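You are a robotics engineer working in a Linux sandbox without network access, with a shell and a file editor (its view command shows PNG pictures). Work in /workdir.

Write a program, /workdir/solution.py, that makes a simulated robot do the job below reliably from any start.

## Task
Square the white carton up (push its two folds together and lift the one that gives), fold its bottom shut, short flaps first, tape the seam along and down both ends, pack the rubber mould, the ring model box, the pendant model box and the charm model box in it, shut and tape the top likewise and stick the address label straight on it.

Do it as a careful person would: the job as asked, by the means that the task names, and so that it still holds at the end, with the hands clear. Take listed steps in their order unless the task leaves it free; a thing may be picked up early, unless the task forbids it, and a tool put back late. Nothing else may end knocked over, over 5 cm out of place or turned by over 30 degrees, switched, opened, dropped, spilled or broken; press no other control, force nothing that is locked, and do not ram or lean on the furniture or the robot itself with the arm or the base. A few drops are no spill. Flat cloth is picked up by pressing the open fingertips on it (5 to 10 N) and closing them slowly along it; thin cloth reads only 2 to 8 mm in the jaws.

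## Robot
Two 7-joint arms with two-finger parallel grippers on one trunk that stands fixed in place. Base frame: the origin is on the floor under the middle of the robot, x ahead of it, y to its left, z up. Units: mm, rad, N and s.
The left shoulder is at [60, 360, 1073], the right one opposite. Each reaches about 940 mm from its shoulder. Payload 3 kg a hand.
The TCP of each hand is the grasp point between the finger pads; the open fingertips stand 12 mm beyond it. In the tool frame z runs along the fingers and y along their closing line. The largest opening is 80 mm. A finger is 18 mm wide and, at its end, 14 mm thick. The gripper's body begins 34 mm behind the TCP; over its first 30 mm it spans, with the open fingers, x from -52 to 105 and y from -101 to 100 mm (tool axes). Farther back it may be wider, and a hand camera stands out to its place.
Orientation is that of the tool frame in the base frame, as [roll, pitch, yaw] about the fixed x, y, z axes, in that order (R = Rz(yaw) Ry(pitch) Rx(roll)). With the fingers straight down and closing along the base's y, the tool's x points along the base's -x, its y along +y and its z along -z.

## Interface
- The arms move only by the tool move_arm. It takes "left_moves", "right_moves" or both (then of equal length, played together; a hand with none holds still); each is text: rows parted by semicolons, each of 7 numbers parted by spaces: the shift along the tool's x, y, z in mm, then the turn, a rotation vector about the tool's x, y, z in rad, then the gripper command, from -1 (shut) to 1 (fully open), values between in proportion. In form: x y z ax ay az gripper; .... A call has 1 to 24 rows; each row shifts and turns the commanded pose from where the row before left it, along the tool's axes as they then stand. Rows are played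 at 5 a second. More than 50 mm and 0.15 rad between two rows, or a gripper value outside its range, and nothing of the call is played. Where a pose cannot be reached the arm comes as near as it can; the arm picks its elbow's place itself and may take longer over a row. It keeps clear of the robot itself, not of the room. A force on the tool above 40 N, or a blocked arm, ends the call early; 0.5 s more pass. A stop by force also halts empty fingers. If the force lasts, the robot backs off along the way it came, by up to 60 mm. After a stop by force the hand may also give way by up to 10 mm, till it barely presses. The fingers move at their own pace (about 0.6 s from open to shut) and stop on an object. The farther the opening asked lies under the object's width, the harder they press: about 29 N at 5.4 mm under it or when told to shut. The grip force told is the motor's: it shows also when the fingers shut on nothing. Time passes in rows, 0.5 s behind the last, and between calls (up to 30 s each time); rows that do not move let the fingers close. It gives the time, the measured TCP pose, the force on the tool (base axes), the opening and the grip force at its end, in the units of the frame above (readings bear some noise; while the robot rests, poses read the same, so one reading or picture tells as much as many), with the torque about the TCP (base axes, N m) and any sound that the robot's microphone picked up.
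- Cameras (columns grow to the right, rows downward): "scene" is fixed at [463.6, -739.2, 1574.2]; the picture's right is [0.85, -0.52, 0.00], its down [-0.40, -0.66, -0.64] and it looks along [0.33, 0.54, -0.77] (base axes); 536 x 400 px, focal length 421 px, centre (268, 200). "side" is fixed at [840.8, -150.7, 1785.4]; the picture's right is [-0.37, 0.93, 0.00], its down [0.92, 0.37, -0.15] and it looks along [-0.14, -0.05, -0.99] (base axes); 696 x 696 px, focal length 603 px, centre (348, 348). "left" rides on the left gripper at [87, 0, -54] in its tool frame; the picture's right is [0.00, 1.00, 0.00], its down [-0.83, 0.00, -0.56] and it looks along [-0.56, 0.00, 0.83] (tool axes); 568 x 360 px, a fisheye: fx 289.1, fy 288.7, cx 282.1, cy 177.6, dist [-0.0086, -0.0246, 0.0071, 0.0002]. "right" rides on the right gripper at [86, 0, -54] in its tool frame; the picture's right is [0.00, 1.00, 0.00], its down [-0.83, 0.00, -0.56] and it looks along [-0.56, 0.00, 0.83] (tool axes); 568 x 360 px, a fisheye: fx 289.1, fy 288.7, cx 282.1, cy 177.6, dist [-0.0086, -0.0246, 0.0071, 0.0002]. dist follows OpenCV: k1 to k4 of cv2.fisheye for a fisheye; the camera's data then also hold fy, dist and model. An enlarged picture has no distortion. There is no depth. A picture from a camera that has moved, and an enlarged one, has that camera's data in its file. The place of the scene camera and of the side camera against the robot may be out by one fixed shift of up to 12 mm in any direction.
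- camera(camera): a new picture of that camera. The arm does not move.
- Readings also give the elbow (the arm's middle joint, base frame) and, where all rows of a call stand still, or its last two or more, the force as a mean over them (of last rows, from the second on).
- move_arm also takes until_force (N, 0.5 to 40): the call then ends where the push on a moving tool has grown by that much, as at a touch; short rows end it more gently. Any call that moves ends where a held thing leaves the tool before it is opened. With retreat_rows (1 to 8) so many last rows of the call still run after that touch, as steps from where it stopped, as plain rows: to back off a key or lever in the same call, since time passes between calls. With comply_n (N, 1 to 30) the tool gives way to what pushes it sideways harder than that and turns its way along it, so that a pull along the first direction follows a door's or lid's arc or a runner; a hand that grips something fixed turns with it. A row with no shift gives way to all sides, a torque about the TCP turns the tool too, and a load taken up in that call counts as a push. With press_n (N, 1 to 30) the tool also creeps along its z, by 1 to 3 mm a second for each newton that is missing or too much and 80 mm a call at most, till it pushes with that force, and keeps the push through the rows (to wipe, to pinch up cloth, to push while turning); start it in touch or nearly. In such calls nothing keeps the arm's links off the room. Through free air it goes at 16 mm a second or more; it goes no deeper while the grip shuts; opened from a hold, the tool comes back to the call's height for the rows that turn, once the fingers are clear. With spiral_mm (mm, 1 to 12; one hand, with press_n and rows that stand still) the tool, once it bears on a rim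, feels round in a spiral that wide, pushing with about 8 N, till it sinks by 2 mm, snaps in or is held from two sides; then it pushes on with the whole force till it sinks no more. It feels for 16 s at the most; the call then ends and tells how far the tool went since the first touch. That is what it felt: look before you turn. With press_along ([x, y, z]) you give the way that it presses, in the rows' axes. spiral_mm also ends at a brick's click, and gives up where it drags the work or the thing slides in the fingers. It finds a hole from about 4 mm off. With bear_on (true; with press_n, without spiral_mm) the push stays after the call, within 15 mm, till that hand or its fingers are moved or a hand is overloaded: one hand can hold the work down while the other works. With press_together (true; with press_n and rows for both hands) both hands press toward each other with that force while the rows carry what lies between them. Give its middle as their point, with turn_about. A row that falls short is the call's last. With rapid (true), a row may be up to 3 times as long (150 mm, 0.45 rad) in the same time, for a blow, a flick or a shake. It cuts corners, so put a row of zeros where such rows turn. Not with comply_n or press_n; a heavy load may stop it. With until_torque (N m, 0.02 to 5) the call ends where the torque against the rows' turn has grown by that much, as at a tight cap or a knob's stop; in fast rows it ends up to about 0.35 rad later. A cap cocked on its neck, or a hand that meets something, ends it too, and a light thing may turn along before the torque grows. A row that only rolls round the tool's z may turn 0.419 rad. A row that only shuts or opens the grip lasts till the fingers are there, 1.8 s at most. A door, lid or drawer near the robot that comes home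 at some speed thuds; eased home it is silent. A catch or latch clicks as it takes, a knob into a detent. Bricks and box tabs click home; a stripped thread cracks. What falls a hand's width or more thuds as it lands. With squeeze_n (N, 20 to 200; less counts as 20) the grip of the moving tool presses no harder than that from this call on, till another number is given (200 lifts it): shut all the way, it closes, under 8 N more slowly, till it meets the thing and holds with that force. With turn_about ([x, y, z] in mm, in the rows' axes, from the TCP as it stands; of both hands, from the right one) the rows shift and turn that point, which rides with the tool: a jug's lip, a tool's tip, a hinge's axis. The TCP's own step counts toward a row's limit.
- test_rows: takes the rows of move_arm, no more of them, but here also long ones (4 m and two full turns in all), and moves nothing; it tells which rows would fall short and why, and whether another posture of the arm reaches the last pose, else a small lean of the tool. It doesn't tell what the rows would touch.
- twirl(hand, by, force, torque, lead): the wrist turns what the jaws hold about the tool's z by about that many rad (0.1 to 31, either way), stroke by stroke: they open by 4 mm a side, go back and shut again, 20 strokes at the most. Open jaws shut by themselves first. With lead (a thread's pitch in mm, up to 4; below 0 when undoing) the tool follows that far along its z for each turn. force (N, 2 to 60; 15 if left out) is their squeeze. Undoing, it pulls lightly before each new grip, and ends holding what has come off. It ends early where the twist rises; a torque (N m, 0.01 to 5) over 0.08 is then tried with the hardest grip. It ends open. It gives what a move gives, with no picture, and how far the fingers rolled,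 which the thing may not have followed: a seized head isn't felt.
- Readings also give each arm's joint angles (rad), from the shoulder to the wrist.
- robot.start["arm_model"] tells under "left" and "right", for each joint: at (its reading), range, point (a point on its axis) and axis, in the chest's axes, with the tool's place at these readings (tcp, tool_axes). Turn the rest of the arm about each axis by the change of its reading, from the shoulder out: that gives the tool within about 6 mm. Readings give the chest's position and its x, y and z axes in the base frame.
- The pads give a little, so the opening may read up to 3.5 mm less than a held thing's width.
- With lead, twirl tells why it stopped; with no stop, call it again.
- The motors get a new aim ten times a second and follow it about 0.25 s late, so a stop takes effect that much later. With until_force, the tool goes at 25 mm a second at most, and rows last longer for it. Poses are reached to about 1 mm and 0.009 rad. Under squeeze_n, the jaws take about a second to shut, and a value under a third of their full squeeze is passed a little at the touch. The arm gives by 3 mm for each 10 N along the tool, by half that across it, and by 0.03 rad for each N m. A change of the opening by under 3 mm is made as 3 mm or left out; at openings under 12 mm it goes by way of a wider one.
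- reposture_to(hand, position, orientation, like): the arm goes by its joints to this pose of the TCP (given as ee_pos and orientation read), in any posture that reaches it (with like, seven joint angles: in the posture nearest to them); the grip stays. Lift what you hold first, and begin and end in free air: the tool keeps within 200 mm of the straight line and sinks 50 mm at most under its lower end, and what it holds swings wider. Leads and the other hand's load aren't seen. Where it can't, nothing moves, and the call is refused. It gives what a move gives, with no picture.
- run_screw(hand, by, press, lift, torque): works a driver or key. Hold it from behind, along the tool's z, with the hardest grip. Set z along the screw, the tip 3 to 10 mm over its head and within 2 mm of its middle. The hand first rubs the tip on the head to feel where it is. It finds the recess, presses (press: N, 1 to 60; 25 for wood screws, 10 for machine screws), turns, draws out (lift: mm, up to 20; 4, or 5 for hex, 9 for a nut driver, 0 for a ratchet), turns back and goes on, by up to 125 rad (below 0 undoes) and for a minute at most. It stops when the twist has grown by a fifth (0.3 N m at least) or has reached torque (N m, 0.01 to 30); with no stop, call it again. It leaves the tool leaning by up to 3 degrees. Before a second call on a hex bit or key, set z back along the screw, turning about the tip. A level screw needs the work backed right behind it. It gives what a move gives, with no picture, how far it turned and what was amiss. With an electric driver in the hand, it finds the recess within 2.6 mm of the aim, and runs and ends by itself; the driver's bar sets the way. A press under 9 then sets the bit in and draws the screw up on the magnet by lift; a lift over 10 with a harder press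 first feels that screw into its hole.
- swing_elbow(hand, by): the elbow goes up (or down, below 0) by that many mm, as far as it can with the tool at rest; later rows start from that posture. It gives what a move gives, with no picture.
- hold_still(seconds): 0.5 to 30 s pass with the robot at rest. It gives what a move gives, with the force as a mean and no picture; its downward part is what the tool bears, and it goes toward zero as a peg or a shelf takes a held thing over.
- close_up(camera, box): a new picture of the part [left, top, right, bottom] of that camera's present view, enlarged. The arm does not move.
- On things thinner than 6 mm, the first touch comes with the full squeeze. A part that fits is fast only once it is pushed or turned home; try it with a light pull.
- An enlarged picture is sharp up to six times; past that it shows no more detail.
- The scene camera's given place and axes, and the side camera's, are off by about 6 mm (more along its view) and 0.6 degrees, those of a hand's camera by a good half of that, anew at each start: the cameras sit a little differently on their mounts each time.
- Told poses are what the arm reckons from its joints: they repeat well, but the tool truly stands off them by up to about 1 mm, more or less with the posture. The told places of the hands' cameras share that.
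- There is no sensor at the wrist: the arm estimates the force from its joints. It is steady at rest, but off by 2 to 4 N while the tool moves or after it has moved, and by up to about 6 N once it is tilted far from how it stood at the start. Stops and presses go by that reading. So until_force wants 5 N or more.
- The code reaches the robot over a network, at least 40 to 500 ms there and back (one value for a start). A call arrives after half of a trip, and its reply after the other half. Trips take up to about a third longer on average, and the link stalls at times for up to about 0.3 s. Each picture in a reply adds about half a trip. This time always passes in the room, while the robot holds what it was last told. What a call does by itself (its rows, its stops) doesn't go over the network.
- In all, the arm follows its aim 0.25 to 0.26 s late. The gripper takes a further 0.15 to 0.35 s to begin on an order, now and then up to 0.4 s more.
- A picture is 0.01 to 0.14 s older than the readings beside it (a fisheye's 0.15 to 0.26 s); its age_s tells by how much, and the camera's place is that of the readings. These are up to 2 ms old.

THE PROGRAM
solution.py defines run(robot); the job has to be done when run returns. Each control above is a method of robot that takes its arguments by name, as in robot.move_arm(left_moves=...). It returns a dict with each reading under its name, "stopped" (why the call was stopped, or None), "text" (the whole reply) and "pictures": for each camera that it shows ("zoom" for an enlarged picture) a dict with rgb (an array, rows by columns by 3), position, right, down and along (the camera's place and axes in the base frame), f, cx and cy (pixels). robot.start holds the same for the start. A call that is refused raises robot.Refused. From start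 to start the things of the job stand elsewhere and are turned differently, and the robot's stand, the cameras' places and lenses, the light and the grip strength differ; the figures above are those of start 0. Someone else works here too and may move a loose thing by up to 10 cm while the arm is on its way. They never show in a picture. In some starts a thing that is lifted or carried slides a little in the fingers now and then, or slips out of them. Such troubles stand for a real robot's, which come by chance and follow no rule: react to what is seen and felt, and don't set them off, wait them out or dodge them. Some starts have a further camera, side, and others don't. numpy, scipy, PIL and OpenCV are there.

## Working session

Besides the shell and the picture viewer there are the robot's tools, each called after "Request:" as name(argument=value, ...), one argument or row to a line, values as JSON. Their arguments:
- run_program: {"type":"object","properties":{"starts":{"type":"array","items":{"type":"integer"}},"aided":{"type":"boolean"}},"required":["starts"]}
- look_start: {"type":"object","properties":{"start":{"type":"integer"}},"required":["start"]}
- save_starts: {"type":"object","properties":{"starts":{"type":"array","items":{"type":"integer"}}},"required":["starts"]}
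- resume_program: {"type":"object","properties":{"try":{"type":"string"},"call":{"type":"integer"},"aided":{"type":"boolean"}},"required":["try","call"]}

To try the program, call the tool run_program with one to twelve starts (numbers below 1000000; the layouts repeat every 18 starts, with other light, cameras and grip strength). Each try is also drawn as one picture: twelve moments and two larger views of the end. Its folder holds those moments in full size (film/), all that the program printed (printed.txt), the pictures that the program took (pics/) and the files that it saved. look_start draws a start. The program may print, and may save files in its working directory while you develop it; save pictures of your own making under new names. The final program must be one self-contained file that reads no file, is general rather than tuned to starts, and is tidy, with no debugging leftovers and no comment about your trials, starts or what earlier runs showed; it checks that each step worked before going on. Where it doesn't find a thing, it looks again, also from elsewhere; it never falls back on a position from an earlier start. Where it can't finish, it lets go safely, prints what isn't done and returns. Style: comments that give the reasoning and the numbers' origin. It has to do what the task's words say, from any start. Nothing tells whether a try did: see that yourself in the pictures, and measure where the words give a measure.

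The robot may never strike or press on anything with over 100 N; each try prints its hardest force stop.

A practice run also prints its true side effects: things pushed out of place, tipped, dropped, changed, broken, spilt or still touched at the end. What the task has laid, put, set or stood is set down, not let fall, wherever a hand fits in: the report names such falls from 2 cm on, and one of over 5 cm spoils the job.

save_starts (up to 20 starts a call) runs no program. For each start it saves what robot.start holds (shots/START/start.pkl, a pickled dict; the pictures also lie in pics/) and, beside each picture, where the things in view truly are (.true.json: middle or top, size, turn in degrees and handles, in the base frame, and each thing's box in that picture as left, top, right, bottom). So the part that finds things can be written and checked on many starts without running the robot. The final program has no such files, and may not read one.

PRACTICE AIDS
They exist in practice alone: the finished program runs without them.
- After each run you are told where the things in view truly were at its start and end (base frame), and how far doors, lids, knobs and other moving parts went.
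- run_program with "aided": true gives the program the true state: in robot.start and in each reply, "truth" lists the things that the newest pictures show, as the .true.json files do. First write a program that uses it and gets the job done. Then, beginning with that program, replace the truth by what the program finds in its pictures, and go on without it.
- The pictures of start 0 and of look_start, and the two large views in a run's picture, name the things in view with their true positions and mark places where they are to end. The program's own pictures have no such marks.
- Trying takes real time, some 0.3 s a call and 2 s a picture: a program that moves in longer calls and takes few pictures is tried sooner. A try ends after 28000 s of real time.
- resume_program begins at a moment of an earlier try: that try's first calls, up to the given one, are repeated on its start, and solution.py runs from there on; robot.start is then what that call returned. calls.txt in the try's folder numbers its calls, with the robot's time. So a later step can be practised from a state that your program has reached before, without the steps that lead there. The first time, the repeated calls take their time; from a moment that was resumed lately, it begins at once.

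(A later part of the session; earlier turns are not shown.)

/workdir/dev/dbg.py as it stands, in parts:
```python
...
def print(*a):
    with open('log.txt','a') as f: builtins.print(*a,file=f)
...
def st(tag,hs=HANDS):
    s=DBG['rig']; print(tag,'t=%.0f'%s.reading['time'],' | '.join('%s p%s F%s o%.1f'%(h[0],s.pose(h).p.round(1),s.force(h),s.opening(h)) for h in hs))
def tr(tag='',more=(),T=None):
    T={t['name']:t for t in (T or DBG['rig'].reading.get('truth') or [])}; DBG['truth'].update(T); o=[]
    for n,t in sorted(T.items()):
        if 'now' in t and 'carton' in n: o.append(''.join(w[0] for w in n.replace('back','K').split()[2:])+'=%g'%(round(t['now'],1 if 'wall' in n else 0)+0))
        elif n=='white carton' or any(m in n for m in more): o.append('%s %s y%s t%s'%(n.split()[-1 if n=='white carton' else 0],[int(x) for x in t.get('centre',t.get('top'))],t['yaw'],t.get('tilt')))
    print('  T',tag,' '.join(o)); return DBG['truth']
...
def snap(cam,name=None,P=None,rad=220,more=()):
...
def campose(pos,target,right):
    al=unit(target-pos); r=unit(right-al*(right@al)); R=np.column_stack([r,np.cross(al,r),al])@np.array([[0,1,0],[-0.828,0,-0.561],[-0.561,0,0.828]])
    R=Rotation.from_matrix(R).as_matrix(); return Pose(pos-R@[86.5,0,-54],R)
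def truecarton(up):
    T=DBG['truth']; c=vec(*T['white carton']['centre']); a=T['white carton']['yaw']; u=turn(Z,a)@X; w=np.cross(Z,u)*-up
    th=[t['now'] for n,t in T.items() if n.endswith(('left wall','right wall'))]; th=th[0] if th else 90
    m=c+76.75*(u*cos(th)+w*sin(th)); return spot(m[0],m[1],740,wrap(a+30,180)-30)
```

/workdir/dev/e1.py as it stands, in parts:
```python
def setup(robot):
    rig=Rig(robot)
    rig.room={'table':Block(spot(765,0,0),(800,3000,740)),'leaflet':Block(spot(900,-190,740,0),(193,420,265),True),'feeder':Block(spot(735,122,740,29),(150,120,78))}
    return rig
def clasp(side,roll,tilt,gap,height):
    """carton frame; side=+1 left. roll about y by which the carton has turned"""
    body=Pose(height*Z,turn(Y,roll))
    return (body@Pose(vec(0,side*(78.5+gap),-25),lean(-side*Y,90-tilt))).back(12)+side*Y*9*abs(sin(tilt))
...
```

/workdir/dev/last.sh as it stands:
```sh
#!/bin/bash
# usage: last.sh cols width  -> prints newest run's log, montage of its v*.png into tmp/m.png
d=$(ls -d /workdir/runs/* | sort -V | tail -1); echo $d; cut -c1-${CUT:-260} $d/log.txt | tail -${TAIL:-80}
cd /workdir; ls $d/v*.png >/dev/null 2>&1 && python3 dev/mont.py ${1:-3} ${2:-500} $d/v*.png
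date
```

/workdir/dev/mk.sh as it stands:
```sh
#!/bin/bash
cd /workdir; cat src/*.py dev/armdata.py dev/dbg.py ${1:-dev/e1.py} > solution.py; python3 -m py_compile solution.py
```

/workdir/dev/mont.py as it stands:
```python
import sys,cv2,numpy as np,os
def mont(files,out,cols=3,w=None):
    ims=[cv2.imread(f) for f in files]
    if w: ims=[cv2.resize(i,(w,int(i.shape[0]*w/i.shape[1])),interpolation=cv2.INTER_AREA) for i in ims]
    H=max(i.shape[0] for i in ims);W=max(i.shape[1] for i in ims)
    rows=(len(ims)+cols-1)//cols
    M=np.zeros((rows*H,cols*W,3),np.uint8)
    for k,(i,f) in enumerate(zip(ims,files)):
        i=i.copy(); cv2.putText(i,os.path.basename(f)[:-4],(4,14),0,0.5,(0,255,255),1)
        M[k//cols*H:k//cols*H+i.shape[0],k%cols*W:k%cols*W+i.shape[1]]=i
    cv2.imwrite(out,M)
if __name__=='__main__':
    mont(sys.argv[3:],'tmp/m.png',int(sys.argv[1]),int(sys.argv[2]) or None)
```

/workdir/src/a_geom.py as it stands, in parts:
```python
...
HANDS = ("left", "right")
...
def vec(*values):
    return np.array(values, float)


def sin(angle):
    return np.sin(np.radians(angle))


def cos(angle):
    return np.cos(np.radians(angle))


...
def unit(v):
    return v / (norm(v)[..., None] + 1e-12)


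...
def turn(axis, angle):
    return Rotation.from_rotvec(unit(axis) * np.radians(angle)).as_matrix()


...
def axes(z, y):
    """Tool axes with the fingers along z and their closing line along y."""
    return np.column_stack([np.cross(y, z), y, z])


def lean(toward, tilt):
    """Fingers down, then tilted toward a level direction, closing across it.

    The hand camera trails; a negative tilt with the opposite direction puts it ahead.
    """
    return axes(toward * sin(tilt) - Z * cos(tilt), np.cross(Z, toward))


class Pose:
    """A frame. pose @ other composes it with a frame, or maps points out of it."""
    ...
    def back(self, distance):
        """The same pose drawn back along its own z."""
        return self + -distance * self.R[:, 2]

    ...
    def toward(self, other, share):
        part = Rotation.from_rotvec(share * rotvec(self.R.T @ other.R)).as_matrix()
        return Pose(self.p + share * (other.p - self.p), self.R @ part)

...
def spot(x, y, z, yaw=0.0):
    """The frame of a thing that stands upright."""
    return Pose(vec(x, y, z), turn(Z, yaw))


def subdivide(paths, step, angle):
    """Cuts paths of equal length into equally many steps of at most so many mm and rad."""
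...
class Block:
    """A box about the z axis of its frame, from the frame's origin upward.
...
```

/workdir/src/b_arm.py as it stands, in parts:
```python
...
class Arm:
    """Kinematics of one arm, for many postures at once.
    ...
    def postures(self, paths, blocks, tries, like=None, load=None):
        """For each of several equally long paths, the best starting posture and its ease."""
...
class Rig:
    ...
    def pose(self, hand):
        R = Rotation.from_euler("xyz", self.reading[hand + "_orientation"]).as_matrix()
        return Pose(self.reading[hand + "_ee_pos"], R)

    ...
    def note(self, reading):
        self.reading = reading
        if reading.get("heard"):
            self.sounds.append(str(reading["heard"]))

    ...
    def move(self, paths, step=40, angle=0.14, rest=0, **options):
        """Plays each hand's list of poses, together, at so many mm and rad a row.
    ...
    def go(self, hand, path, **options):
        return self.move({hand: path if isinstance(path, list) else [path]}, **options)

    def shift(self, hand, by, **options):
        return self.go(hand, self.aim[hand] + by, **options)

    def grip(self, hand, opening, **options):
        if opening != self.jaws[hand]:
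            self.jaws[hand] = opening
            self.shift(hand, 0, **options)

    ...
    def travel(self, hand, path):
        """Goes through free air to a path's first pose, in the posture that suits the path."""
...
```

```bash
cd /workdir && CUT=170 dev/last.sh 3 400
```

```text
/workdir/runs/044_start13
  T  carton [599, -244, 864] y-7.0 t90 Kbf=90 Ktf=0 Kw=91.3 fbf=90 lbf=90 lw=88.7 rbf=90 rw=88.7
[ 610.08 -168.05  740.  ] -6.999999999992999
   hop left True d0.77 err 0.06 2.0s [ 0.72  0.09 -0.31  1.77  0.04  1.24  1.14]
   hop left True d0.78 err 0.04 1.9s [ 0.66 -0.58 -0.42  2.37 -0.23  1.31  0.37]
   hop right True d0.64 err 0.40 1.6s [-1.87  1.21  2.13  2.52  0.72  0.25  0.35]
   hop right True d1.04 err 1.24 2.0s [-1.89  1.2   2.01  2.13  0.08  0.18  0.17]
   hop right True d1.59 err 0.01 3.0s [-1.54  0.89  1.49  2.06 -0.27  0.54  0.22]
   hop right True d0.52 err 0.01 1.7s [-1.19  0.58  0.98  1.99 -0.62  0.9   0.27]
gun t=415 l p[ 450.1  300.2 1149.8] F[ 2.3 -0.8  2. ] o70.0 | r p[ 636.  -531.2  768.9] F[ 0.2  0.1 -2.1] o22.0
  T  red [681, -521, 769] y-9.0 t0 carton [598, -243, 864] y-7.0 t90 Kbf=90 fbf=90 ftf=1 lbf=90 lw=88.7 rbf=90 rtf=0 rw=88.7
1 [np.float64(0.5905673455719714), np.float64(0.8150580465441406)]
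   hop left True d0.80 err 0.02 2.5s [ 0.5  -0.2  -0.18  2.18  0.25  1.16 -0.46]
   hop left True d0.80 err 0.01 2.0s [ 0.38  0.15  0.03  1.99  0.7   1.02 -1.25]
   hop left True d0.80 err 0.01 2.1s [ 0.26  0.51  0.24  1.8   1.16  0.87 -2.05]
   hop right True d0.77 err 0.02 2.1s [-1.22  0.56  1.06  2.09 -0.18  0.85 -0.51]
   hop right True d0.75 err 0.01 1.8s [-1.27  0.55  1.16  2.18  0.24  0.81 -1.28]
   hop right True d0.75 err 0.01 1.9s [-1.32  0.55  1.27  2.28  0.65  0.77 -2.05]
2 t=436 l p[624.6 -45.6 845.8] F[1.1 3.  2.6] o50.0 | r p[ 594.4 -290.9  845.6] F[-1.9  0.  -0.4] o50.0
  T  carton [598, -243, 864] y-7.0 t90 Kbf=90 Ktf=0 Kw=91.3 fbf=90 ftf=1 lbf=90 lw=88.7 rbf=90 rtf=0 rw=88.7
3 t=438 l p[622.1 -75.2 846. ] F[3.3 9.1 2.3] o50.0 | r p[ 598.9 -261.3  846. ] F[-2.6 -6.3 -0.1] o50.0
  T  carton [598, -244, 864] y-7.0 t90 Kbf=90 Ktf=0 Kw=91.3 fbf=90 ftf=1 lbf=90 lw=88.7 rbf=90 rtf=0 rw=88.7
7 t=441 l p[621.5 -78.3 894.6] F[2.5 9.5 4.4] o50.0 | r p[ 599.2 -258.7  895.5] F[-1.3 -7.  -1.5] o50.0
  T  carton [597, -244, 865] y-7.0 t90 Kbf=90 Ktf=0 Kw=91.3 fbf=90 ftf=1 lbf=90 lw=88.7 rbf=90 rw=88.7
16 t=446 l p[596.8 -74.8 919.9] F[4.8 8.3 2.9] o50.0 | r p[ 573.9 -255.3  920.2] F[-4.  -5.7 -1.5] o50.0
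  T v01_f16 carton [564, -240, 903] y-7.0 t90 Kbf=90 Ktf=0 Kw=91.4 fbf=90 ftf=1 lbf=90 lw=88.7 rbf=90 rw=88.7
25 t=451 l p[621.5 -77.9 945.1] F[ 3.6 11.7  4.1] o50.0 | r p[ 599.9 -258.5  946.1] F[-2.6 -8.1 -1.9] o50.0
  T  carton [584, -242, 959] y173.0 t90 Kbf=90 Ktf=0 Kw=91.4 fbf=90 ftf=1 lbf=90 lw=88.6 rbf=90 rw=88.6
   heard thud
28 t=453 l p[621.6 -76.6 861.9] F[3.7 6.7 5.1] o50.0 | r p[ 599.2 -259.6  862.8] F[-2.3 -5.5  0.1] o50.0
  T  carton [642, -249, 790] y173.0 t90 Kbf=90 Ktf=4 Kw=91 fbf=90 ftf=4 lbf=90 ltf=-1 rbf=90 rtf=0 rw=89
29 t=456 l p[622.3 -75.9 822.5] F[3.4 9.7 2.8] o50.0 | r p[ 599.3 -261.9  824. ] F[-2.6 -7.5 -1.1] o50.0
  T v02_f29 carton [642, -250, 790] y173.0 t90 Kbf=90 Ktf=2 Kw=91 fbf=90 ftf=1 lbf=90 lw=89 rbf=90 rtf=0 rw=89
  T v03_end carton [642, -250, 790] y173.0 t90 Kbf=90 Ktf=2 Kw=91 fbf=90 ftf=1 ltf=-1 rtf=0 rw=89
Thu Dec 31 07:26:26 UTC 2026
```

```bash
cd /workdir && cut -c1-170 runs/024_start13/log.txt; sed -n '262,280p' runs/044_start13/calls.txt | tr '\n' ';'
```

```text
  T None white carton [535.0, -198.0, 743.0] y-96.0 t1 Kbf=-4 Ktf=0 Kw=96.3 fbf=-2 lbf=36 ltf=0 lw=83.7 rbf=0 rw=83.7
  plan left 0.1 6 direct 0.1 6
  plan right 0.23 6 direct -0.85 6
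   reposture [-0.06  0.02 -0.37  2.34  1.13  1.57  0.74]
sq t=56.1 l p[546.9, -91.6, 847.9] F[2.7, 7.4, 6.3] o40.0 | r p[522.3, -326.1, 849.1] F[-0.9, -5.2, -2.3] o40.0
  T None white carton [537.0, -203.0, 773.0] y-95.0 t14 Kbf=-4 Kw=108.9 fbf=-12 lbf=37 ltf=0 lw=71.1 rbf=0 rtf=0 rw=71.1
45 t=59.0 l p[547.3, -93.1, 917.2] F[4.2, 4.9, 2.7] o40.0 | r p[522.9, -324.7, 918.3] F[-1.5, -3.0, -1.1] o40.0
  T 45 white carton [484.0, -199.0, 842.0] y-85.0 t43 Kbf=-4 Ktf=0 Kw=109.5 lbf=36 ltf=0 lw=70.5 rbf=0 rtf=0 rw=70.5
90 t=62.0 l p[545.6, -92.3, 877.0] F[3.3, 8.7, 2.6] o40.0 | r p[522.8, -325.4, 877.8] F[-0.3, -6.2, 0.0] o40.0
  T None white carton [453.0, -192.0, 866.0] y-84.0 t87 Kbf=-4 Ktf=0 Kw=108.5 lbf=36 ltf=-1 lw=71.5 rbf=0 rtf=0 rw=71.5
down t=63.5 l p[546.8, -91.9, 864.8] F[3.7, 11.4, 9.5] o39.8 | r p[522.7, -325.3, 866.1] F[-0.8, -7.0, 4.7] o39.4
  T down white carton [454.0, -193.0, 864.0] y-84.0 t90 Kbf=-4 Ktf=0 Kw=107.8 lbf=35 ltf=-1 lw=72.2 rbf=0 rtf=0 rw=72.2
   ! left hand out of reach, approached as far as the arm can : row 3 (row 3: joint 7 at its end (1 is at the shoulder); short by 28.0 mm and 0.0 rad)
   OFF right [  0.6   4.4 -36.6] 0.003
  T rel white carton [452.0, -196.0, 864.0] y-84.0 t90 Kbf=-4 Kw=104.9 fbf=-8 lbf=35 ltf=-1 lw=75.1 rbf=0 rtf=0 rw=75.1
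{'name': 'white carton', 'centre': [452.0, -196.0, 864.0], 'size': [210.0, 96.0, 4.0], 'yaw': -84.0, 'tilt': 90, 'foot_top_z': [816.0, 912.0]}
262 424.3 s reposture_to;263 425.1 s move_arm;264 426.3 s move_arm;265 428.4 s reposture_to;266 430.2 s reposture_to;267 432.1 s reposture_to;268 433.0 s move_arm;269 434.0 s move_arm;270 435.8 s move_arm;271 435.9 s camera;272 436.2 s close_up;273 438.1 s move_arm;274 438.2 s camera;275 438.4 s close_up;276 441.2 s move_arm;277 441.3 s camera;278 441.5 s close_up;279 446.0 s move_arm;280 446.1 s camera;
```

View /workdir/tmp/m.png

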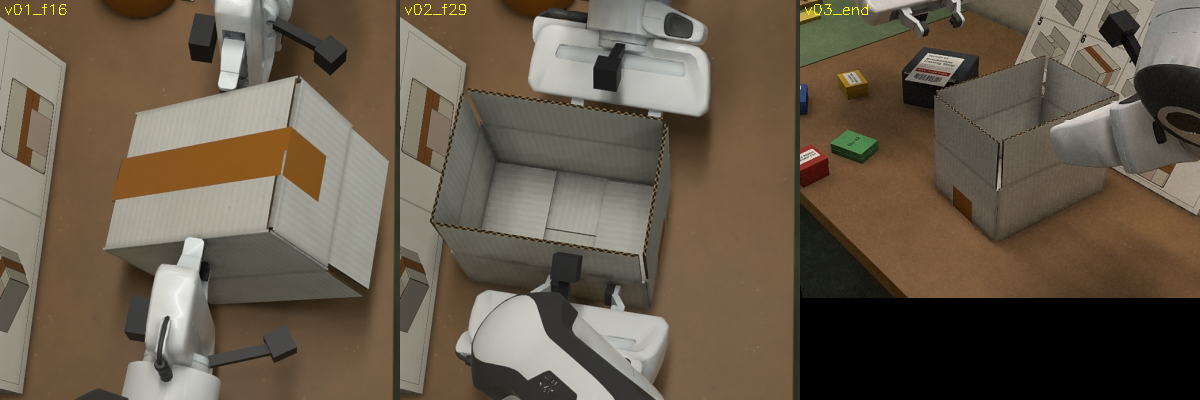

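```bash
cd /workdir && sed -n '1,8p' dev/e1.py > dev/e0.py && cat dev/e0.py > dev/e1.py && cat >> dev/e1.py <<'EOF'
def run(robot):
  try:
    rig=setup(robot); snap('side'); C=truecarton(-1)
    def both(*a,**k): rig.move({h:C@[clasp(s,*a)] for h,s in(('left',1),('right',-1))},**k)
    for tilt,gap in((35,-3),(35,-6),(20,-3),(20,-6),(10,-3),(10,-6)):
        z=124+(35-tilt)*1.2
        both(0,tilt,15,z); both(0,tilt,gap,z,step=6); both(0,tilt,gap,z+30,step=10,rest=2); st((tilt,gap)); tr()
        rig.note(robot.hold_still(seconds=3)); tr()
        both(0,tilt,gap,z,step=10); both(0,tilt,15,z,step=6)
  except Exception: print(traceback.format_exc())
EOF
dev/mk.sh
```

```text
(no output)
```

Request:
resume_program(
  try="044_start13",
  call=270,
  aided=true,
)

```text
start 13: the program ran to its end; ended at 501 s after 37 calls; force stops 0; side effects: none; picture: runs/045_start13/film.png
truly, at the start (base frame, mm): white carton middle [541.0, -111.0, 742.0], turned -96.0 degrees; rubber mould middle [510.0, 80.0, 750.0], turned 19.0 degrees; white carton inside top [500.0, -107.0, 818.0], turned -96.0 degrees; ring model box middle [417.0, 76.0, 758.0], turned 2.0 degrees; pendant model box middle [506.0, 281.0, 755.0], turned 59.0 degrees; charm model box middle [623.0, 258.0, 755.0], turned -105.0 degrees; address label middle [719.0, 113.0, 815.0], turned -61.0 degrees; white carton left wall middle [544.0, -81.0, 748.0], turned to 2.0 degrees (shut 90.0, open 0.0); white carton back wall middle [526.0, -261.0, 751.0], turned to 178.0 degrees (shut 90.0, open 0.0); white carton front top flap middle [627.0, -120.0, 742.0], turned to 0.0 degrees (shut 90.0, open 0.0); white carton left top flap middle [626.0, -90.0, 748.0], turned to 0.0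 degrees (shut 90.0, open 0.0); white carton back top flap middle [612.0, -269.0, 751.0], turned to 0.0 degrees (shut 90.0, open 0.0); white carton front bottom flap middle [456.0, -103.0, 742.0], turned to 0.0 degrees (shut 90.0, open 0.0); white carton left bottom flap middle [462.0, -73.0, 748.0], turned to 0.0 degrees (shut 90.0, open 0.0); white carton back bottom flap middle [440.0, -252.0, 751.0], turned to 0.0 degrees (shut 90.0, open 0.0); white carton right wall middle [523.0, -291.0, 744.0], turned to 2.0 degrees (shut 90.0, open 0.0)
truly, at the end (base frame, mm): white carton middle [598.0, -244.0, 864.0], turned -7.0 degrees; rubber mould middle [510.0, 80.0, 750.0], turned 19.0 degrees; white carton inside top [608.0, -167.0, 906.0], turned -7.0 degrees; ring model box middle [417.0, 76.0, 758.0], turned 2.0 degrees; pendant model box middle [506.0, 281.0, 755.0], turned 59.0 degrees; charm model box middle [623.0, 258.0, 755.0], turned -105.0 degrees; address label middle [719.0, 113.0, 815.0], turned -61.0 degrees; white carton back wall middle [620.0, -92.0, 864.0], turned to 91.4 degrees (shut 90.0, open 0.0); white carton front bottom flap middle [603.0, -206.0, 912.0], turned to 89.8 degrees (shut 90.0, open 0.0); white carton back bottom flap middle [616.0, -129.0, 912.0], turned to 89.9 degrees (shut 90.0, open 0.0); white carton back top flap middle [620.0, -92.0, 778.0], turned to 1.3 degrees (shut 90.0, open 0.0); white carton front top flap middle [598.0, -243.0, 778.0], turned to 0.7 degrees (shut 90.0, open 0.0); white carton left bottom flap middle [541.0, -160.0, 908.0], turned to 89.7 degrees (shut 90.0, open 0.0); white carton right bottom flap middle [678.0, -175.0, 908.0], turned to 89.7 degrees (shut 90.0, open 0.0); white carton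 left wall middle [503.0, -155.0, 864.0], turned to 88.6 degrees (shut 90.0, open 0.0); white carton right wall middle [715.0, -180.0, 864.0], turned to 88.6 degrees (shut 90.0, open 0.0)
truly, parts that move: white carton left wall turns from 90 (shut) to 0 (open) degrees: 2 at the start, 2 to 88.7 on the way, 88.6 at the end; white carton back wall turns from 90 (shut) to 0 (open) degrees: 178 at the start, 91.3 to 178 on the way, 91.4 at the end; white carton front top flap turns from 90 (shut) to 0 (open) degrees: 0 at the start, 0 to 0.7 on the way, 0.7 at the end; white carton left top flap turns from 90 (shut) to 0 (open) degrees: 0 at the start, -0.9 to 0 on the way, -0.8 at the end; white carton back top flap turns from 90 (shut) to 0 (open) degrees: 0 at the start, -0.1 to 1.3 on the way, 1.3 at the end; white carton front bottom flap turns from 90 (shut) to 0 (open) degrees: 0 at the start, 0 to 89.9 on the way, 89.8 at the end; white carton left bottom flap turns from 90 (shut) to 0 (open) degrees: 0 at the start, 0 to 89.7 on the way, 89.7 at the end; white carton back bottom flap turns from 90 (shut) to 0 (open) degrees: 0 at the start, 0 to 90 on the way, 89.9 at the end
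```

```bash
cd /workdir && CUT=130 dev/last.sh 3 400 | sed 's/Kbf.*//'
```

```text
/workdir/runs/045_start13
  T  carton [598, -243, 864] y-7.0 t90 
(35, -3) t=440 l p[621.7 -74.  876.1] F[1.9 6.6 3. ] o50.0 | r p[ 598.4 -260.   876.2] F[-1.9 -7.2 -1.2] o50.0
  T  carton [598, -243, 864] y-7.0 t90 
  T  carton [598, -243, 864] y-7.0 t90 
(35, -6) t=451 l p[622.8 -74.1 875.4] F[ 4.  14.2  3.8] o50.0 | r p[ 599.6 -259.9  876.2] F[ -3.2 -12.9  -1. ] o50.0
  T  carton [598, -243, 864] y-7.0 t90 
  T  carton [598, -243, 864] y-7.0 t90 
(20, -3) t=462 l p[620.5 -74.9 890.3] F[3.3 8.3 3.3] o50.0 | r p[ 598.1 -259.9  891.4] F[-1.7 -7.  -1.4] o50.0
  T  carton [598, -243, 864] y-7.0 t90 
  T  carton [598, -243, 864] y-7.0 t90 
(20, -6) t=473 l p[621.9 -75.2 890.2] F[ 6.  14.5  4.5] o50.0 | r p[ 598.9 -259.9  891.6] F[ -1.9 -12.5  -1.5] o50.0
  T  carton [598, -243, 864] y-7.0 t90 
  T  carton [598, -243, 864] y-7.0 t90 
(10, -3) t=484 l p[620.8 -75.6 900.5] F[ 3.9 10.6  3.3] o50.0 | r p[ 599.  -258.9  900.9] F[-1.2 -8.1 -1.8] o50.0
  T  carton [599, -243, 893] y-7.0 t90 
  T  carton [599, -243, 893] y-7.0 t90 
(10, -6) t=495 l p[622.1 -75.7 899.6] F[ 3.7 13.4  3.7] o50.0 | r p[ 599.5 -258.5  900.6] F[ -2.  -12.3  -2.4] o50.0
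  T  carton [600, -243, 893] y-7.0 t90 
  T  carton [600, -243, 893] y-7.0 t90 
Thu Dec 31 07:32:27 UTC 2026
```

```bash
cd /workdir
cat > dev/off.py <<'EOF'
import glob,pickle,time
exec(''.join(open(f).read() for f in sorted(glob.glob('/workdir/src/*.py'))))
np.set_printoptions(suppress=True,linewidth=200,precision=2)
START=pickle.load(open('/workdir/shots/13/start.pkl','rb'))
ARMS={h:Arm(START,h) for h in HANDS}
TABLE=Block(spot(765,0,0),(800,3000,740))
def rate(h,paths,tries=48,blocks=None):
    return ARMS[h].postures(subdivide(paths,50,.2),blocks or [TABLE],tries)
EOF
cat > tmp/k3.py <<'EOF'
exec(open('/workdir/dev/off.py').read())
places=[(x,y,a) for x,y in((480,-200),(520,-330),(600,-200),(620,-330),(700,-300)) for a in(-110,-90,-70,-50,-30)]
L=[spot(x,y,740,a) for x,y,a in places]
def show(n,e): print(n); print(e.reshape(5,5))
t=time.time()
for h in HANDS:
  for cam in(1,-1):
    G=Pose(vec(0,-108,76.75),axes(Y,cam*Z))
    paths=[]
    for (x,y,a),P in zip(places,L):
        body=lambda b,lift:Pose((78.5*cos(b)+123*sin(b)+lift)*Z,turn(X,-b))
        W=spot(max(x,560),-200,740,-20)
        paths.append([(P@body(0,0)@G).back(60)]+[P@body(b,10)@G for b in range(0,91,15)]+[P.toward(W,k)@body(90,10)@G for k in(.25,.5,.75,1)])
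    q,e=rate(h,paths); show(('pinch',h,cam),e)
for psi in(30,45,60,90):
    d=X*cos(psi)+Y*sin(psi); R=lean(-d,-84)
    path=[Pose(vec(-125,-100,95),R).back(60),Pose(vec(-125,-100,95),R),Pose(vec(-65,-40,95),R)]
    q,e=rate('left',[P@path for P in L]); show(('fold',psi),e)
print(time.time()-t)
EOF
python3 tmp/k3.py
```

```text
('pinch', 'left', 1)
[[ 0.25  0.05 -0.12 -1.   -1.  ]
 [-0.01 -0.07 -1.   -1.   -1.  ]
 [-0.   -0.02 -0.01 -1.   -1.  ]
 [-0.03 -0.01 -1.   -1.   -1.  ]
 [-0.01 -0.02 -1.   -1.   -1.  ]]
('pinch', 'left', -1)
[[-0.    0.09 -0.1  -1.   -1.  ]
 [-0.   -0.08 -1.   -1.   -1.  ]
 [-0.07 -0.02 -0.03 -1.   -1.  ]
 [-0.02 -0.03 -1.   -1.   -1.  ]
 [-0.   -0.01 -1.   -1.   -1.  ]]
('pinch', 'right', 1)
[[-0.07 -0.03 -0.08 -0.05  0.16]
 [-0.   -0.11 -0.05  0.17  0.38]
 [-0.01 -0.01 -0.01  0.21  0.51]
 [-0.06 -0.    0.13  0.41  0.67]
 [-0.16 -0.02  0.1   0.54  0.7 ]]
('pinch', 'right', -1)
[[ 0.17 -0.03 -0.1  -0.05  0.  ]
 [ 0.01 -0.17 -0.05  0.01  0.11]
 [ 0.39  0.12 -0.   -0.09 -0.01]
 [ 0.21 -0.   -0.03 -0.    0.04]
 [ 0.41 -0.01 -0.06  0.02 -0.01]]
('fold', 30)
[[ 0.57  0.22  0.07  0.19 -0.  ]
 [ 0.48  0.13  0.05  0.08 -0.14]
 [ 0.67  0.36  0.03  0.22  0.11]
 [ 0.4   0.21  0.    0.12 -0.09]
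 [ 0.37  0.34  0.    0.12 -0.  ]]
('fold', 45)
[[ 0.36  0.06  0.22  0.07 -0.12]
 [ 0.26 -0.01  0.15  0.01 -1.  ]
 [ 0.56  0.09  0.19  0.2   0.03]
 [ 0.37  0.01  0.14  0.06 -1.  ]
 [ 0.37  0.08  0.14  0.11 -1.  ]]
('fold', 60)
[[ 0.11  0.18  0.22 -0.01 -0.19]
 [ 0.03  0.13  0.11 -0.1  -1.  ]
 [ 0.19  0.1   0.25  0.15 -0.11]
 [ 0.1   0.12  0.13 -0.06 -1.  ]
 [ 0.22  0.07  0.17 -0.02 -1.  ]]
('fold', 90)
[[ 0.25  0.31  0.06 -0.14 -1.  ]
 [ 0.19  0.13 -0.11 -1.   -1.  ]
 [ 0.18  0.34  0.12 -0.07 -1.  ]
 [ 0.15  0.13 -0.04 -1.   -1.  ]
 [ 0.13  0.17 -0.04 -1.   -1.  ]]
3.148261308670044
```

```bash
cd /workdir && cut -c1-190 runs/023_start13/log.txt
```

```text
   STOP stopped in row 9 (right hand): the force on the tool changed by as much as was asked; the 
arc t=10.8 l p[554.9, 6.8, 754.3] F[2.7, 22.0, 5.8] o50.0 | r p[513.9, -366.2, 769.7] F[-1.9, -21.0, 2.7] o50.0
  T  white carton [544.0, -106.0, 742.0] y-96.0 t0 Kbf=0 Kw=172.3 fbf=0 lbf=0 ltf=0 lw=7.7 rbf=0 rtf=0 rw=7.7
arc t=12.7 l p[554.8, 7.2, 753.9] F[3.5, 19.2, 5.7] o50.2 | r p[514.8, -358.2, 801.8] F[-1.2, -19.0, 4.8] o50.0
  T  white carton [544.0, -106.0, 742.0] y-96.0 t0 Kbf=0 Kw=159.6 fbf=0 lbf=0 ltf=0 lw=20.4 rbf=0 rtf=0 rw=20.4
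arc t=14.5 l p[551.1, -23.2, 753.4] F[1.8, 9.7, 1.8] o50.0 | r p[513.6, -369.5, 839.9] F[-0.7, -7.2, 2.8] o50.0
  T  white carton [540.0, -138.0, 742.0] y-96.0 t0 Kbf=0 Kw=143.1 fbf=0 lbf=0 ltf=0 lw=36.9 rbf=0 rtf=0 rw=36.9
   OFF left [1.5 3.  0.3] 0.006
arc t=16.4 l p[548.1, -54.6, 759.0] F[0.8, 4.1, 0.7] o50.0 | r p[513.5, -371.6, 873.2] F[-1.2, -3.3, 0.6] o50.0
  T  white carton [537.0, -170.0, 743.0] y-96.0 t0 Kbf=0 Ktf=0 Kw=126.6 lbf=0 ltf=0 lw=53.4 rbf=0 rtf=0 rw=53.4
arc t=17.8 l p[546.6, -75.3, 766.5] F[3.5, 9.6, 7.9] o50.0 | r p[513.7, -366.2, 894.5] F[-1.1, -7.1, 0.2] o50.0
  T  white carton [534.0, -202.0, 743.0] y-96.0 t0 Kbf=0 Ktf=0 Kw=110.1 lbf=0 ltf=0 lw=69.9 rbf=0 rtf=0 rw=69.9
arc t=19.7 l p[545.4, -61.8, 763.6] F[2.4, 4.3, 0.0] o50.0 | r p[519.2, -317.1, 902.7] F[-0.3, -2.7, 0.2] o50.0
  T  white carton [530.0, -223.0, 742.0] y-96.0 t0 Kbf=0 Ktf=0 Kw=82.6 lbf=0 ltf=0 lw=97.4 rbf=0 rtf=0 rw=97.4
   ! right_still pressing with : 12
cradle t=21.3 l p[545.4, -61.3, 762.9] F[4.2, 4.0, -0.2] o50.0 | r p[519.4, -316.9, 891.3] F[0.9, -3.0, 2.9] o50.0
  T  white carton [530.0, -225.0, 742.0] y-96.0 t0 Kbf=0 Ktf=0 Kw=80.4 lbf=0 ltf=0 lw=99.6 rbf=0 rtf=0 rw=99.6
   ! right_still pressing with : 12
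   ! right_still pressing with : 12
  T None white carton [530.0, -225.0, 742.0] y-96.0 t0 Kbf=0 Ktf=0 Kw=79.3 fbf=0 ftf=0 lw=100.7 rbf=0 rtf=0 rw=100.7
  plan left 0.23 4 direct -0.4 6
   reposture [-0.04  0.05  0.62  2.34  1.67  1.    0.81]
   ! right_still pressing with : 12
   ! right_still pressing with : 12
fold t=34.5 l p[465.5, -122.2, 845.0] F[-3.1, 27.7, 10.0] o0.0 | r p[521.4, -324.1, 889.4] F[3.2, -20.2, 12.3] o49.8
  T None white carton [531.0, -227.0, 742.0] y-95.0 t0 Kbf=-11 Ktf=0 Kw=82 fbf=0 lbf=61 lw=98 rbf=0 rtf=0 rw=98
   ! right_still pressing with : 12
fold t=37.2 l p[475.4, -128.6, 844.9] F[-10.6, 31.0, 12.8] o0.0 | r p[522.6, -326.5, 889.4] F[9.3, -25.6, 12.0] o49.8
  T None white carton [537.0, -231.0, 742.0] y-98.0 t0 Kbf=-14 Ktf=0 Kw=81.7 fbf=0 lbf=66 lw=98.3 rbf=0 rtf=0 rw=98.3
   ! right_still pressing with : 12
fold t=39.3 l p[483.8, -131.0, 845.3] F[-9.8, 25.5, 10.4] o0.0 | r p[522.2, -325.1, 889.3] F[7.3, -22.0, 11.6] o51.6
  T None white carton [543.0, -231.0, 742.0] y-101.0 t0 Kbf=-16 Ktf=0 Kw=81.3 fbf=0 lbf=66 lw=98.7 rbf=0 rtf=0 rw=98.7
  T fold white carton [543.0, -231.0, 742.0] y-101.0 t0 Kbf=-16 Ktf=0 Kw=81.3 fbf=0 lbf=66 lw=98.7 rbf=0 rtf=0 rw=98.7
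   ! right_still pressing with : 12
  T None white carton [535.0, -226.0, 742.0] y-97.0 t0 Kbf=-6 Ktf=0 Kw=79 lbf=39 ltf=0 lw=101 rbf=0 rtf=0 rw=101
   OFF right [-0.1 -0.2 -7.8] 0.005
  T free white carton [535.0, -198.0, 743.0] y-96.0 t1 Kbf=-4 Ktf=0 Kw=96.3 fbf=-2 lbf=36 ltf=0 lw=83.7 rbf=0 rw=83.7
```

View /workdir/runs/023_start13/film.png

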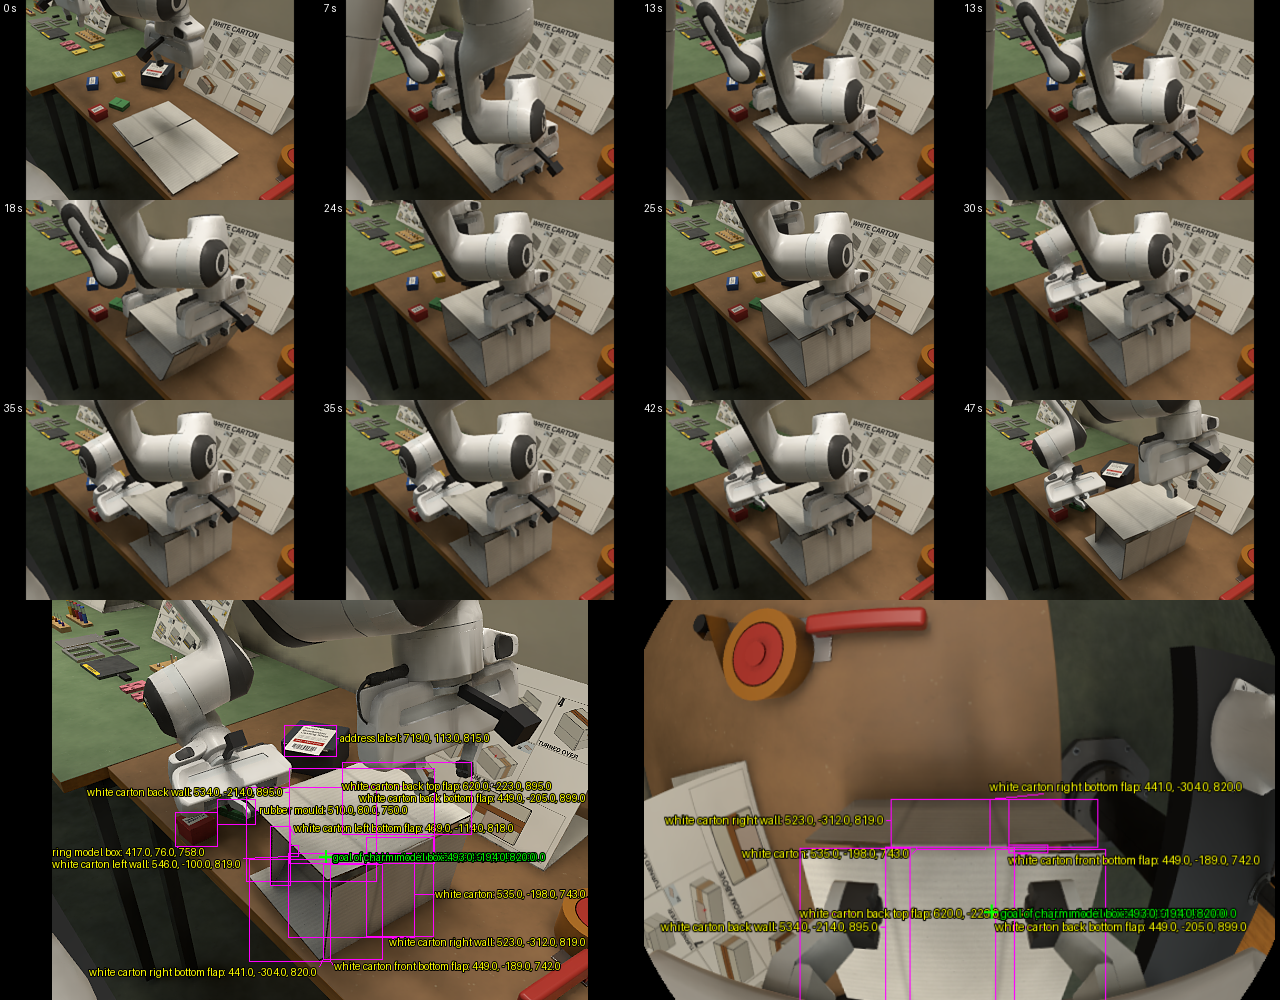

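```bash
cd /workdir
cat dev/e0.py > dev/e1.py && cat >> dev/e1.py <<'EOF'
def run(robot):
  try:
    rig=setup(robot); snap('side'); C=truecarton(1); print(C.p,C.yaw); rig.room['carton']=Block(C,(217,157,176))
    rig.travel('right',[Pose(vec(450,-500,1150),lean(X,0))])
    L=spot(719,113,815,29)
    for n,pos in(('top',vec(-60,0,230)),('side',vec(-70,210,90)),('front',vec(-210,120,30))):
        P=L@pos; T=L@vec(-25,0,-5); d=unit(T-P)
        for sg in(-1,1):
            try: rig.travel('left',[campose(P,T,np.cross(d,Z)*sg)]); break
            except Trouble as e: print(n,e)
        snap('left',n,T,110,['label'])
  except Exception: print(traceback.format_exc())
EOF
dev/mk.sh; tail -1 runs/044_start13/calls.txt
```

```text
294 460.1 s close_up
```

Request:
resume_program(
  try="044_start13",
  call=292,
  aided=true,
)

```text
start 13: the program ran to its end; ended at 482 s after 21 calls; force stops 0; side effects: none; picture: runs/046_start13/film.png
truly, at the start (base frame, mm): white carton middle [541.0, -111.0, 742.0], turned -96.0 degrees; rubber mould middle [510.0, 80.0, 750.0], turned 19.0 degrees; white carton inside top [500.0, -107.0, 818.0], turned -96.0 degrees; ring model box middle [417.0, 76.0, 758.0], turned 2.0 degrees; pendant model box middle [506.0, 281.0, 755.0], turned 59.0 degrees; charm model box middle [623.0, 258.0, 755.0], turned -105.0 degrees; address label middle [719.0, 113.0, 815.0], turned -61.0 degrees; white carton left wall middle [544.0, -81.0, 748.0], turned to 2.0 degrees (shut 90.0, open 0.0); white carton back wall middle [526.0, -261.0, 751.0], turned to 178.0 degrees (shut 90.0, open 0.0); white carton front top flap middle [627.0, -120.0, 742.0], turned to 0.0 degrees (shut 90.0, open 0.0); white carton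 left top flap middle [626.0, -90.0, 748.0], turned to 0.0 degrees (shut 90.0, open 0.0); white carton back top flap middle [612.0, -269.0, 751.0], turned to 0.0 degrees (shut 90.0, open 0.0); white carton front bottom flap middle [456.0, -103.0, 742.0], turned to 0.0 degrees (shut 90.0, open 0.0); white carton left bottom flap middle [462.0, -73.0, 748.0], turned to 0.0 degrees (shut 90.0, open 0.0); white carton back bottom flap middle [440.0, -252.0, 751.0], turned to 0.0 degrees (shut 90.0, open 0.0); white carton right wall middle [523.0, -291.0, 744.0], turned to 2.0 degrees (shut 90.0, open 0.0)
truly, at the end (base frame, mm): white carton middle [642.0, -250.0, 790.0], turned 173.0 degrees; rubber mould middle [510.0, 80.0, 750.0], turned 19.0 degrees; white carton inside top [652.0, -174.0, 748.0], turned 173.0 degrees; ring model box middle [417.0, 76.0, 758.0], turned 2.0 degrees; pendant model box middle [506.0, 281.0, 755.0], turned 59.0 degrees; charm model box middle [623.0, 258.0, 755.0], turned -105.0 degrees; address label middle [719.0, 113.0, 815.0], turned -61.0 degrees; label feeder middle [741.0, 125.0, 777.0], turned -61.0 degrees; white carton back top flap middle [659.0, -98.0, 876.0], turned to 1.5 degrees (shut 90.0, open 0.0); white carton back wall middle [659.0, -97.0, 790.0], turned to 91.0 degrees (shut 90.0, open 0.0); white carton right top flap middle [545.0, -160.0, 872.0], turned to 0.3 degrees (shut 90.0, open 0.0); white carton right wall middle [544.0, -160.0, 790.0], turned to 89.0 degrees (shut 90.0, open 0.0); white carton back bottom flap middle [654.0, -135.0, 742.0], turned to 90.0 degrees (shut 90.0, open 0.0); white carton right bottom flap middle [582.0, -165.0, 746.0], turned to 89.7 degrees (shut 90.0, open 0.0); white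 carton left top flap middle [757.0, -187.0, 872.0], turned to -0.7 degrees (shut 90.0, open 0.0); white carton left bottom flap middle [718.0, -183.0, 746.0], turned to 89.7 degrees (shut 90.0, open 0.0)
truly, parts that move: white carton left wall turns from 90 (shut) to 0 (open) degrees: 2 at the start, 2 to 89 on the way, 89 at the end; white carton back wall turns from 90 (shut) to 0 (open) degrees: 178 at the start, 91 to 178 on the way, 91 at the end; white carton front top flap turns from 90 (shut) to 0 (open) degrees: 0 at the start, 0 to 3.7 on the way, 1.4 at the end; white carton left top flap turns from 90 (shut) to 0 (open) degrees: 0 at the start, -0.9 to 0 on the way, -0.7 at the end; white carton back top flap turns from 90 (shut) to 0 (open) degrees: 0 at the start, -0.1 to 3.5 on the way, 1.5 at the end; white carton front bottom flap turns from 90 (shut) to 0 (open) degrees: 0 at the start, 0 to 89.9 on the way, 89.9 at the end; white carton left bottom flap turns from 90 (shut) to 0 (open) degrees: 0 at the start, 0 to 89.7 on the way, 89.7 at the end; white carton back bottom flap turns from 90 (shut) to 0 (open) degrees: 0 at the start, 0 to 90 on the way, 90 at the end
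```

```bash
cd /workdir && CUT=130 dev/last.sh 3 500 | sed 's/Kbf.*//'
```

```text
/workdir/runs/046_start13
  T  carton [642, -250, 790] y173.0 t90 
[ 650.02 -173.67  740.  ] -6.999999999992999
  T v01_top address [719, 113, 815] y-61.0 t0 label [741, 125, 777] y-61.0 t0 carton [642, -250, 790] y173.0 t90 
  T v02_side address [719, 113, 815] y-61.0 t0 label [741, 125, 777] y-61.0 t0 carton [642, -250, 790] y173.0 t90 
  T v03_front address [719, 113, 815] y-61.0 t0 label [741, 125, 777] y-61.0 t0 carton [642, -250, 790] y173.0 t90 
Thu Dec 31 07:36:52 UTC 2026
```

View /workdir/tmp/m.png

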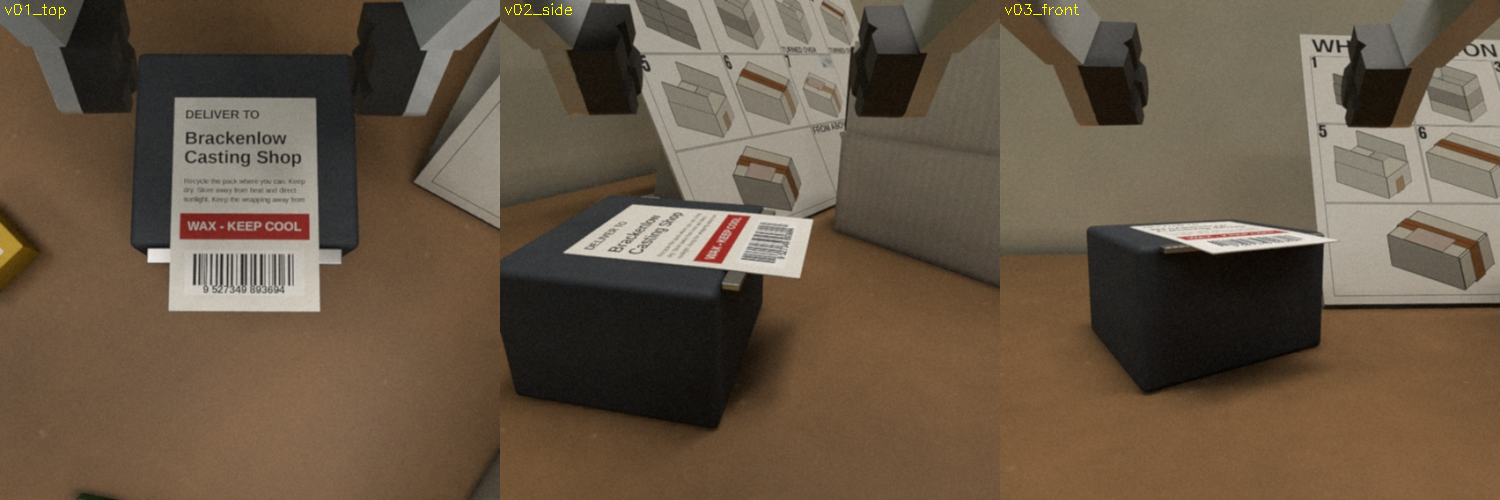

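```bash
cd /workdir && cat dev/e0.py > dev/e1.py && cat >> dev/e1.py <<'EOF'
def run(robot):
  try:
    rig=setup(robot); snap('side'); C=truecarton(-1); print(C.p,C.yaw); rig.room['carton']=Block(C,(217,157,176))
    L=spot(719,113,815,29); a=37
    R=axes(X*cos(a)-Z*sin(a),X*sin(a)+Z*cos(a))
    best=None
    for sg in(1,-1):
        G=Pose(vec(-57+19,0,0),R@np.diag([sg,sg,1])).back(12)
        path=L@[G+vec(-50,0,120),G+vec(-40,0,0),G,G+vec(-10,0,30),G+vec(-40,0,150)]
        e=rig.arms['left'].postures(subdivide([path],50,.2),rig.room.values(),96)[1][0]; print(sg,e)
        if best is None or e>best[0]: best=(e,path)
    path=best[1]; rig.grip('left',36); rig.travel('left',path); rig.go('left',path[1]); rig.go('left',path[2],step=8); st('in',['left'])
    T=L@vec(-30,0,0); snap('scene','in',T,110,['label'])
    rig.grip('left',0); st('grip',['left']); snap('scene','grip',T,110,['label']); snap('left','grip',None,110,['label'])
    for d in(vec(0,0,10),vec(0,0,20),vec(0,0,40),vec(-30,0,80)):
        rig.shift('left',L.R@d,step=5); st(d,['left']); snap('scene','up',rig.pose('left').p+L.R@vec(30,0,0),110,['label'])
    snap('left','up',None,110,['label'])
  except Exception: print(traceback.format_exc())
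EOF
dev/mk.sh; sed -n '255,264p' runs/044_start13/calls.txt | tr '\n' ';'
```

```text
255 413.5 s move_arm;256 414.9 s move_arm;257 416.2 s move_arm;258 417.7 s move_arm;259 417.8 s camera;260 420.2 s reposture_to;261 422.2 s reposture_to;262 424.3 s reposture_to;263 425.1 s move_arm;264 426.3 s move_arm;
```

Request:
resume_program(
  try="044_start13",
  call=258,
  aided=true,
)

```text
start 13: the program ran to its end; ended at 441 s after 26 calls; force stops 0; side effects: pc label is still touched; picture: runs/047_start13/film.png
truly, at the start (base frame, mm): white carton middle [541.0, -111.0, 742.0], turned -96.0 degrees; rubber mould middle [510.0, 80.0, 750.0], turned 19.0 degrees; white carton inside top [500.0, -107.0, 818.0], turned -96.0 degrees; ring model box middle [417.0, 76.0, 758.0], turned 2.0 degrees; pendant model box middle [506.0, 281.0, 755.0], turned 59.0 degrees; charm model box middle [623.0, 258.0, 755.0], turned -105.0 degrees; address label middle [719.0, 113.0, 815.0], turned -61.0 degrees; white carton left wall middle [544.0, -81.0, 748.0], turned to 2.0 degrees (shut 90.0, open 0.0); white carton back wall middle [526.0, -261.0, 751.0], turned to 178.0 degrees (shut 90.0, open 0.0); white carton front top flap middle [627.0, -120.0, 742.0], turned to 0.0 degrees (shut 90.0, open 0.0); white carton left top flap middle [626.0, -90.0, 748.0], turned to 0.0 degrees (shut 90.0, open 0.0); white carton back top flap middle [612.0, -269.0, 751.0], turned to 0.0 degrees (shut 90.0, open 0.0); white carton front bottom flap middle [456.0, -103.0, 742.0], turned to 0.0 degrees (shut 90.0, open 0.0); white carton left bottom flap middle [462.0, -73.0, 748.0], turned to 0.0 degrees (shut 90.0, open 0.0); white carton back bottom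 flap middle [440.0, -252.0, 751.0], turned to 0.0 degrees (shut 90.0, open 0.0); white carton right wall middle [523.0, -291.0, 744.0], turned to 2.0 degrees (shut 90.0, open 0.0)
truly, at the end (base frame, mm): white carton middle [598.0, -243.0, 864.0], turned -7.0 degrees; rubber mould middle [510.0, 80.0, 750.0], turned 19.0 degrees; white carton inside top [607.0, -167.0, 906.0], turned -7.0 degrees; ring model box middle [417.0, 76.0, 758.0], turned 2.0 degrees; pendant model box middle [506.0, 281.0, 755.0], turned 59.0 degrees; charm model box middle [623.0, 258.0, 755.0], turned -105.0 degrees; address label middle [682.0, 92.0, 933.0], turned -61.0 degrees; red tape gun middle [681.0, -521.0, 769.0], turned -9.0 degrees; white carton back wall middle [620.0, -91.0, 864.0], turned to 91.3 degrees (shut 90.0, open 0.0); white carton back bottom flap middle [615.0, -129.0, 912.0], turned to 90.0 degrees (shut 90.0, open 0.0); label feeder middle [742.0, 125.0, 777.0], turned -61.0 degrees; white carton back top flap middle [620.0, -91.0, 778.0], turned to -0.1 degrees (shut 90.0, open 0.0); white carton right bottom flap middle [677.0, -175.0, 908.0], turned to 89.7 degrees (shut 90.0, open 0.0); white carton left bottom flap middle [541.0, -160.0, 908.0], turned to 89.7 degrees (shut 90.0, open 0.0); white carton right wall middle [715.0, -180.0, 864.0], turned to 88.7 degrees (shut 90.0, open 0.0); white carton front bottom flap middle [603.0, -206.0, 912.0], turned to 89.9 degrees (shut 90.0, open 0.0)
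truly, parts that move: white carton left wall turns from 90 (shut) to 0 (open) degrees: 2 at the start, 2 to 88.7 on the way, 88.7 at the end; white carton back wall turns from 90 (shut) to 0 (open) degrees: 178 at the start, 91.3 to 178 on the way, 91.3 at the end; white carton front top flap turns from 90 (shut) to 0 (open) degrees: 0 at the start, 0 to 0 on the way, 0 at the end; white carton left top flap turns from 90 (shut) to 0 (open) degrees: 0 at the start, -0.9 to 0 on the way, -0.9 at the end; white carton back top flap turns from 90 (shut) to 0 (open) degrees: 0 at the start, -0.1 to 0 on the way, -0.1 at the end; white carton front bottom flap turns from 90 (shut) to 0 (open) degrees: 0 at the start, 0 to 89.9 on the way, 89.9 at the end; white carton left bottom flap turns from 90 (shut) to 0 (open) degrees: 0 at the start, 0 to 89.7 on the way, 89.7 at the end; white carton back bottom flap turns from 90 (shut) to 0 (open) degrees: 0 at the start, 0 to 90 on the way, 90 at the end
```

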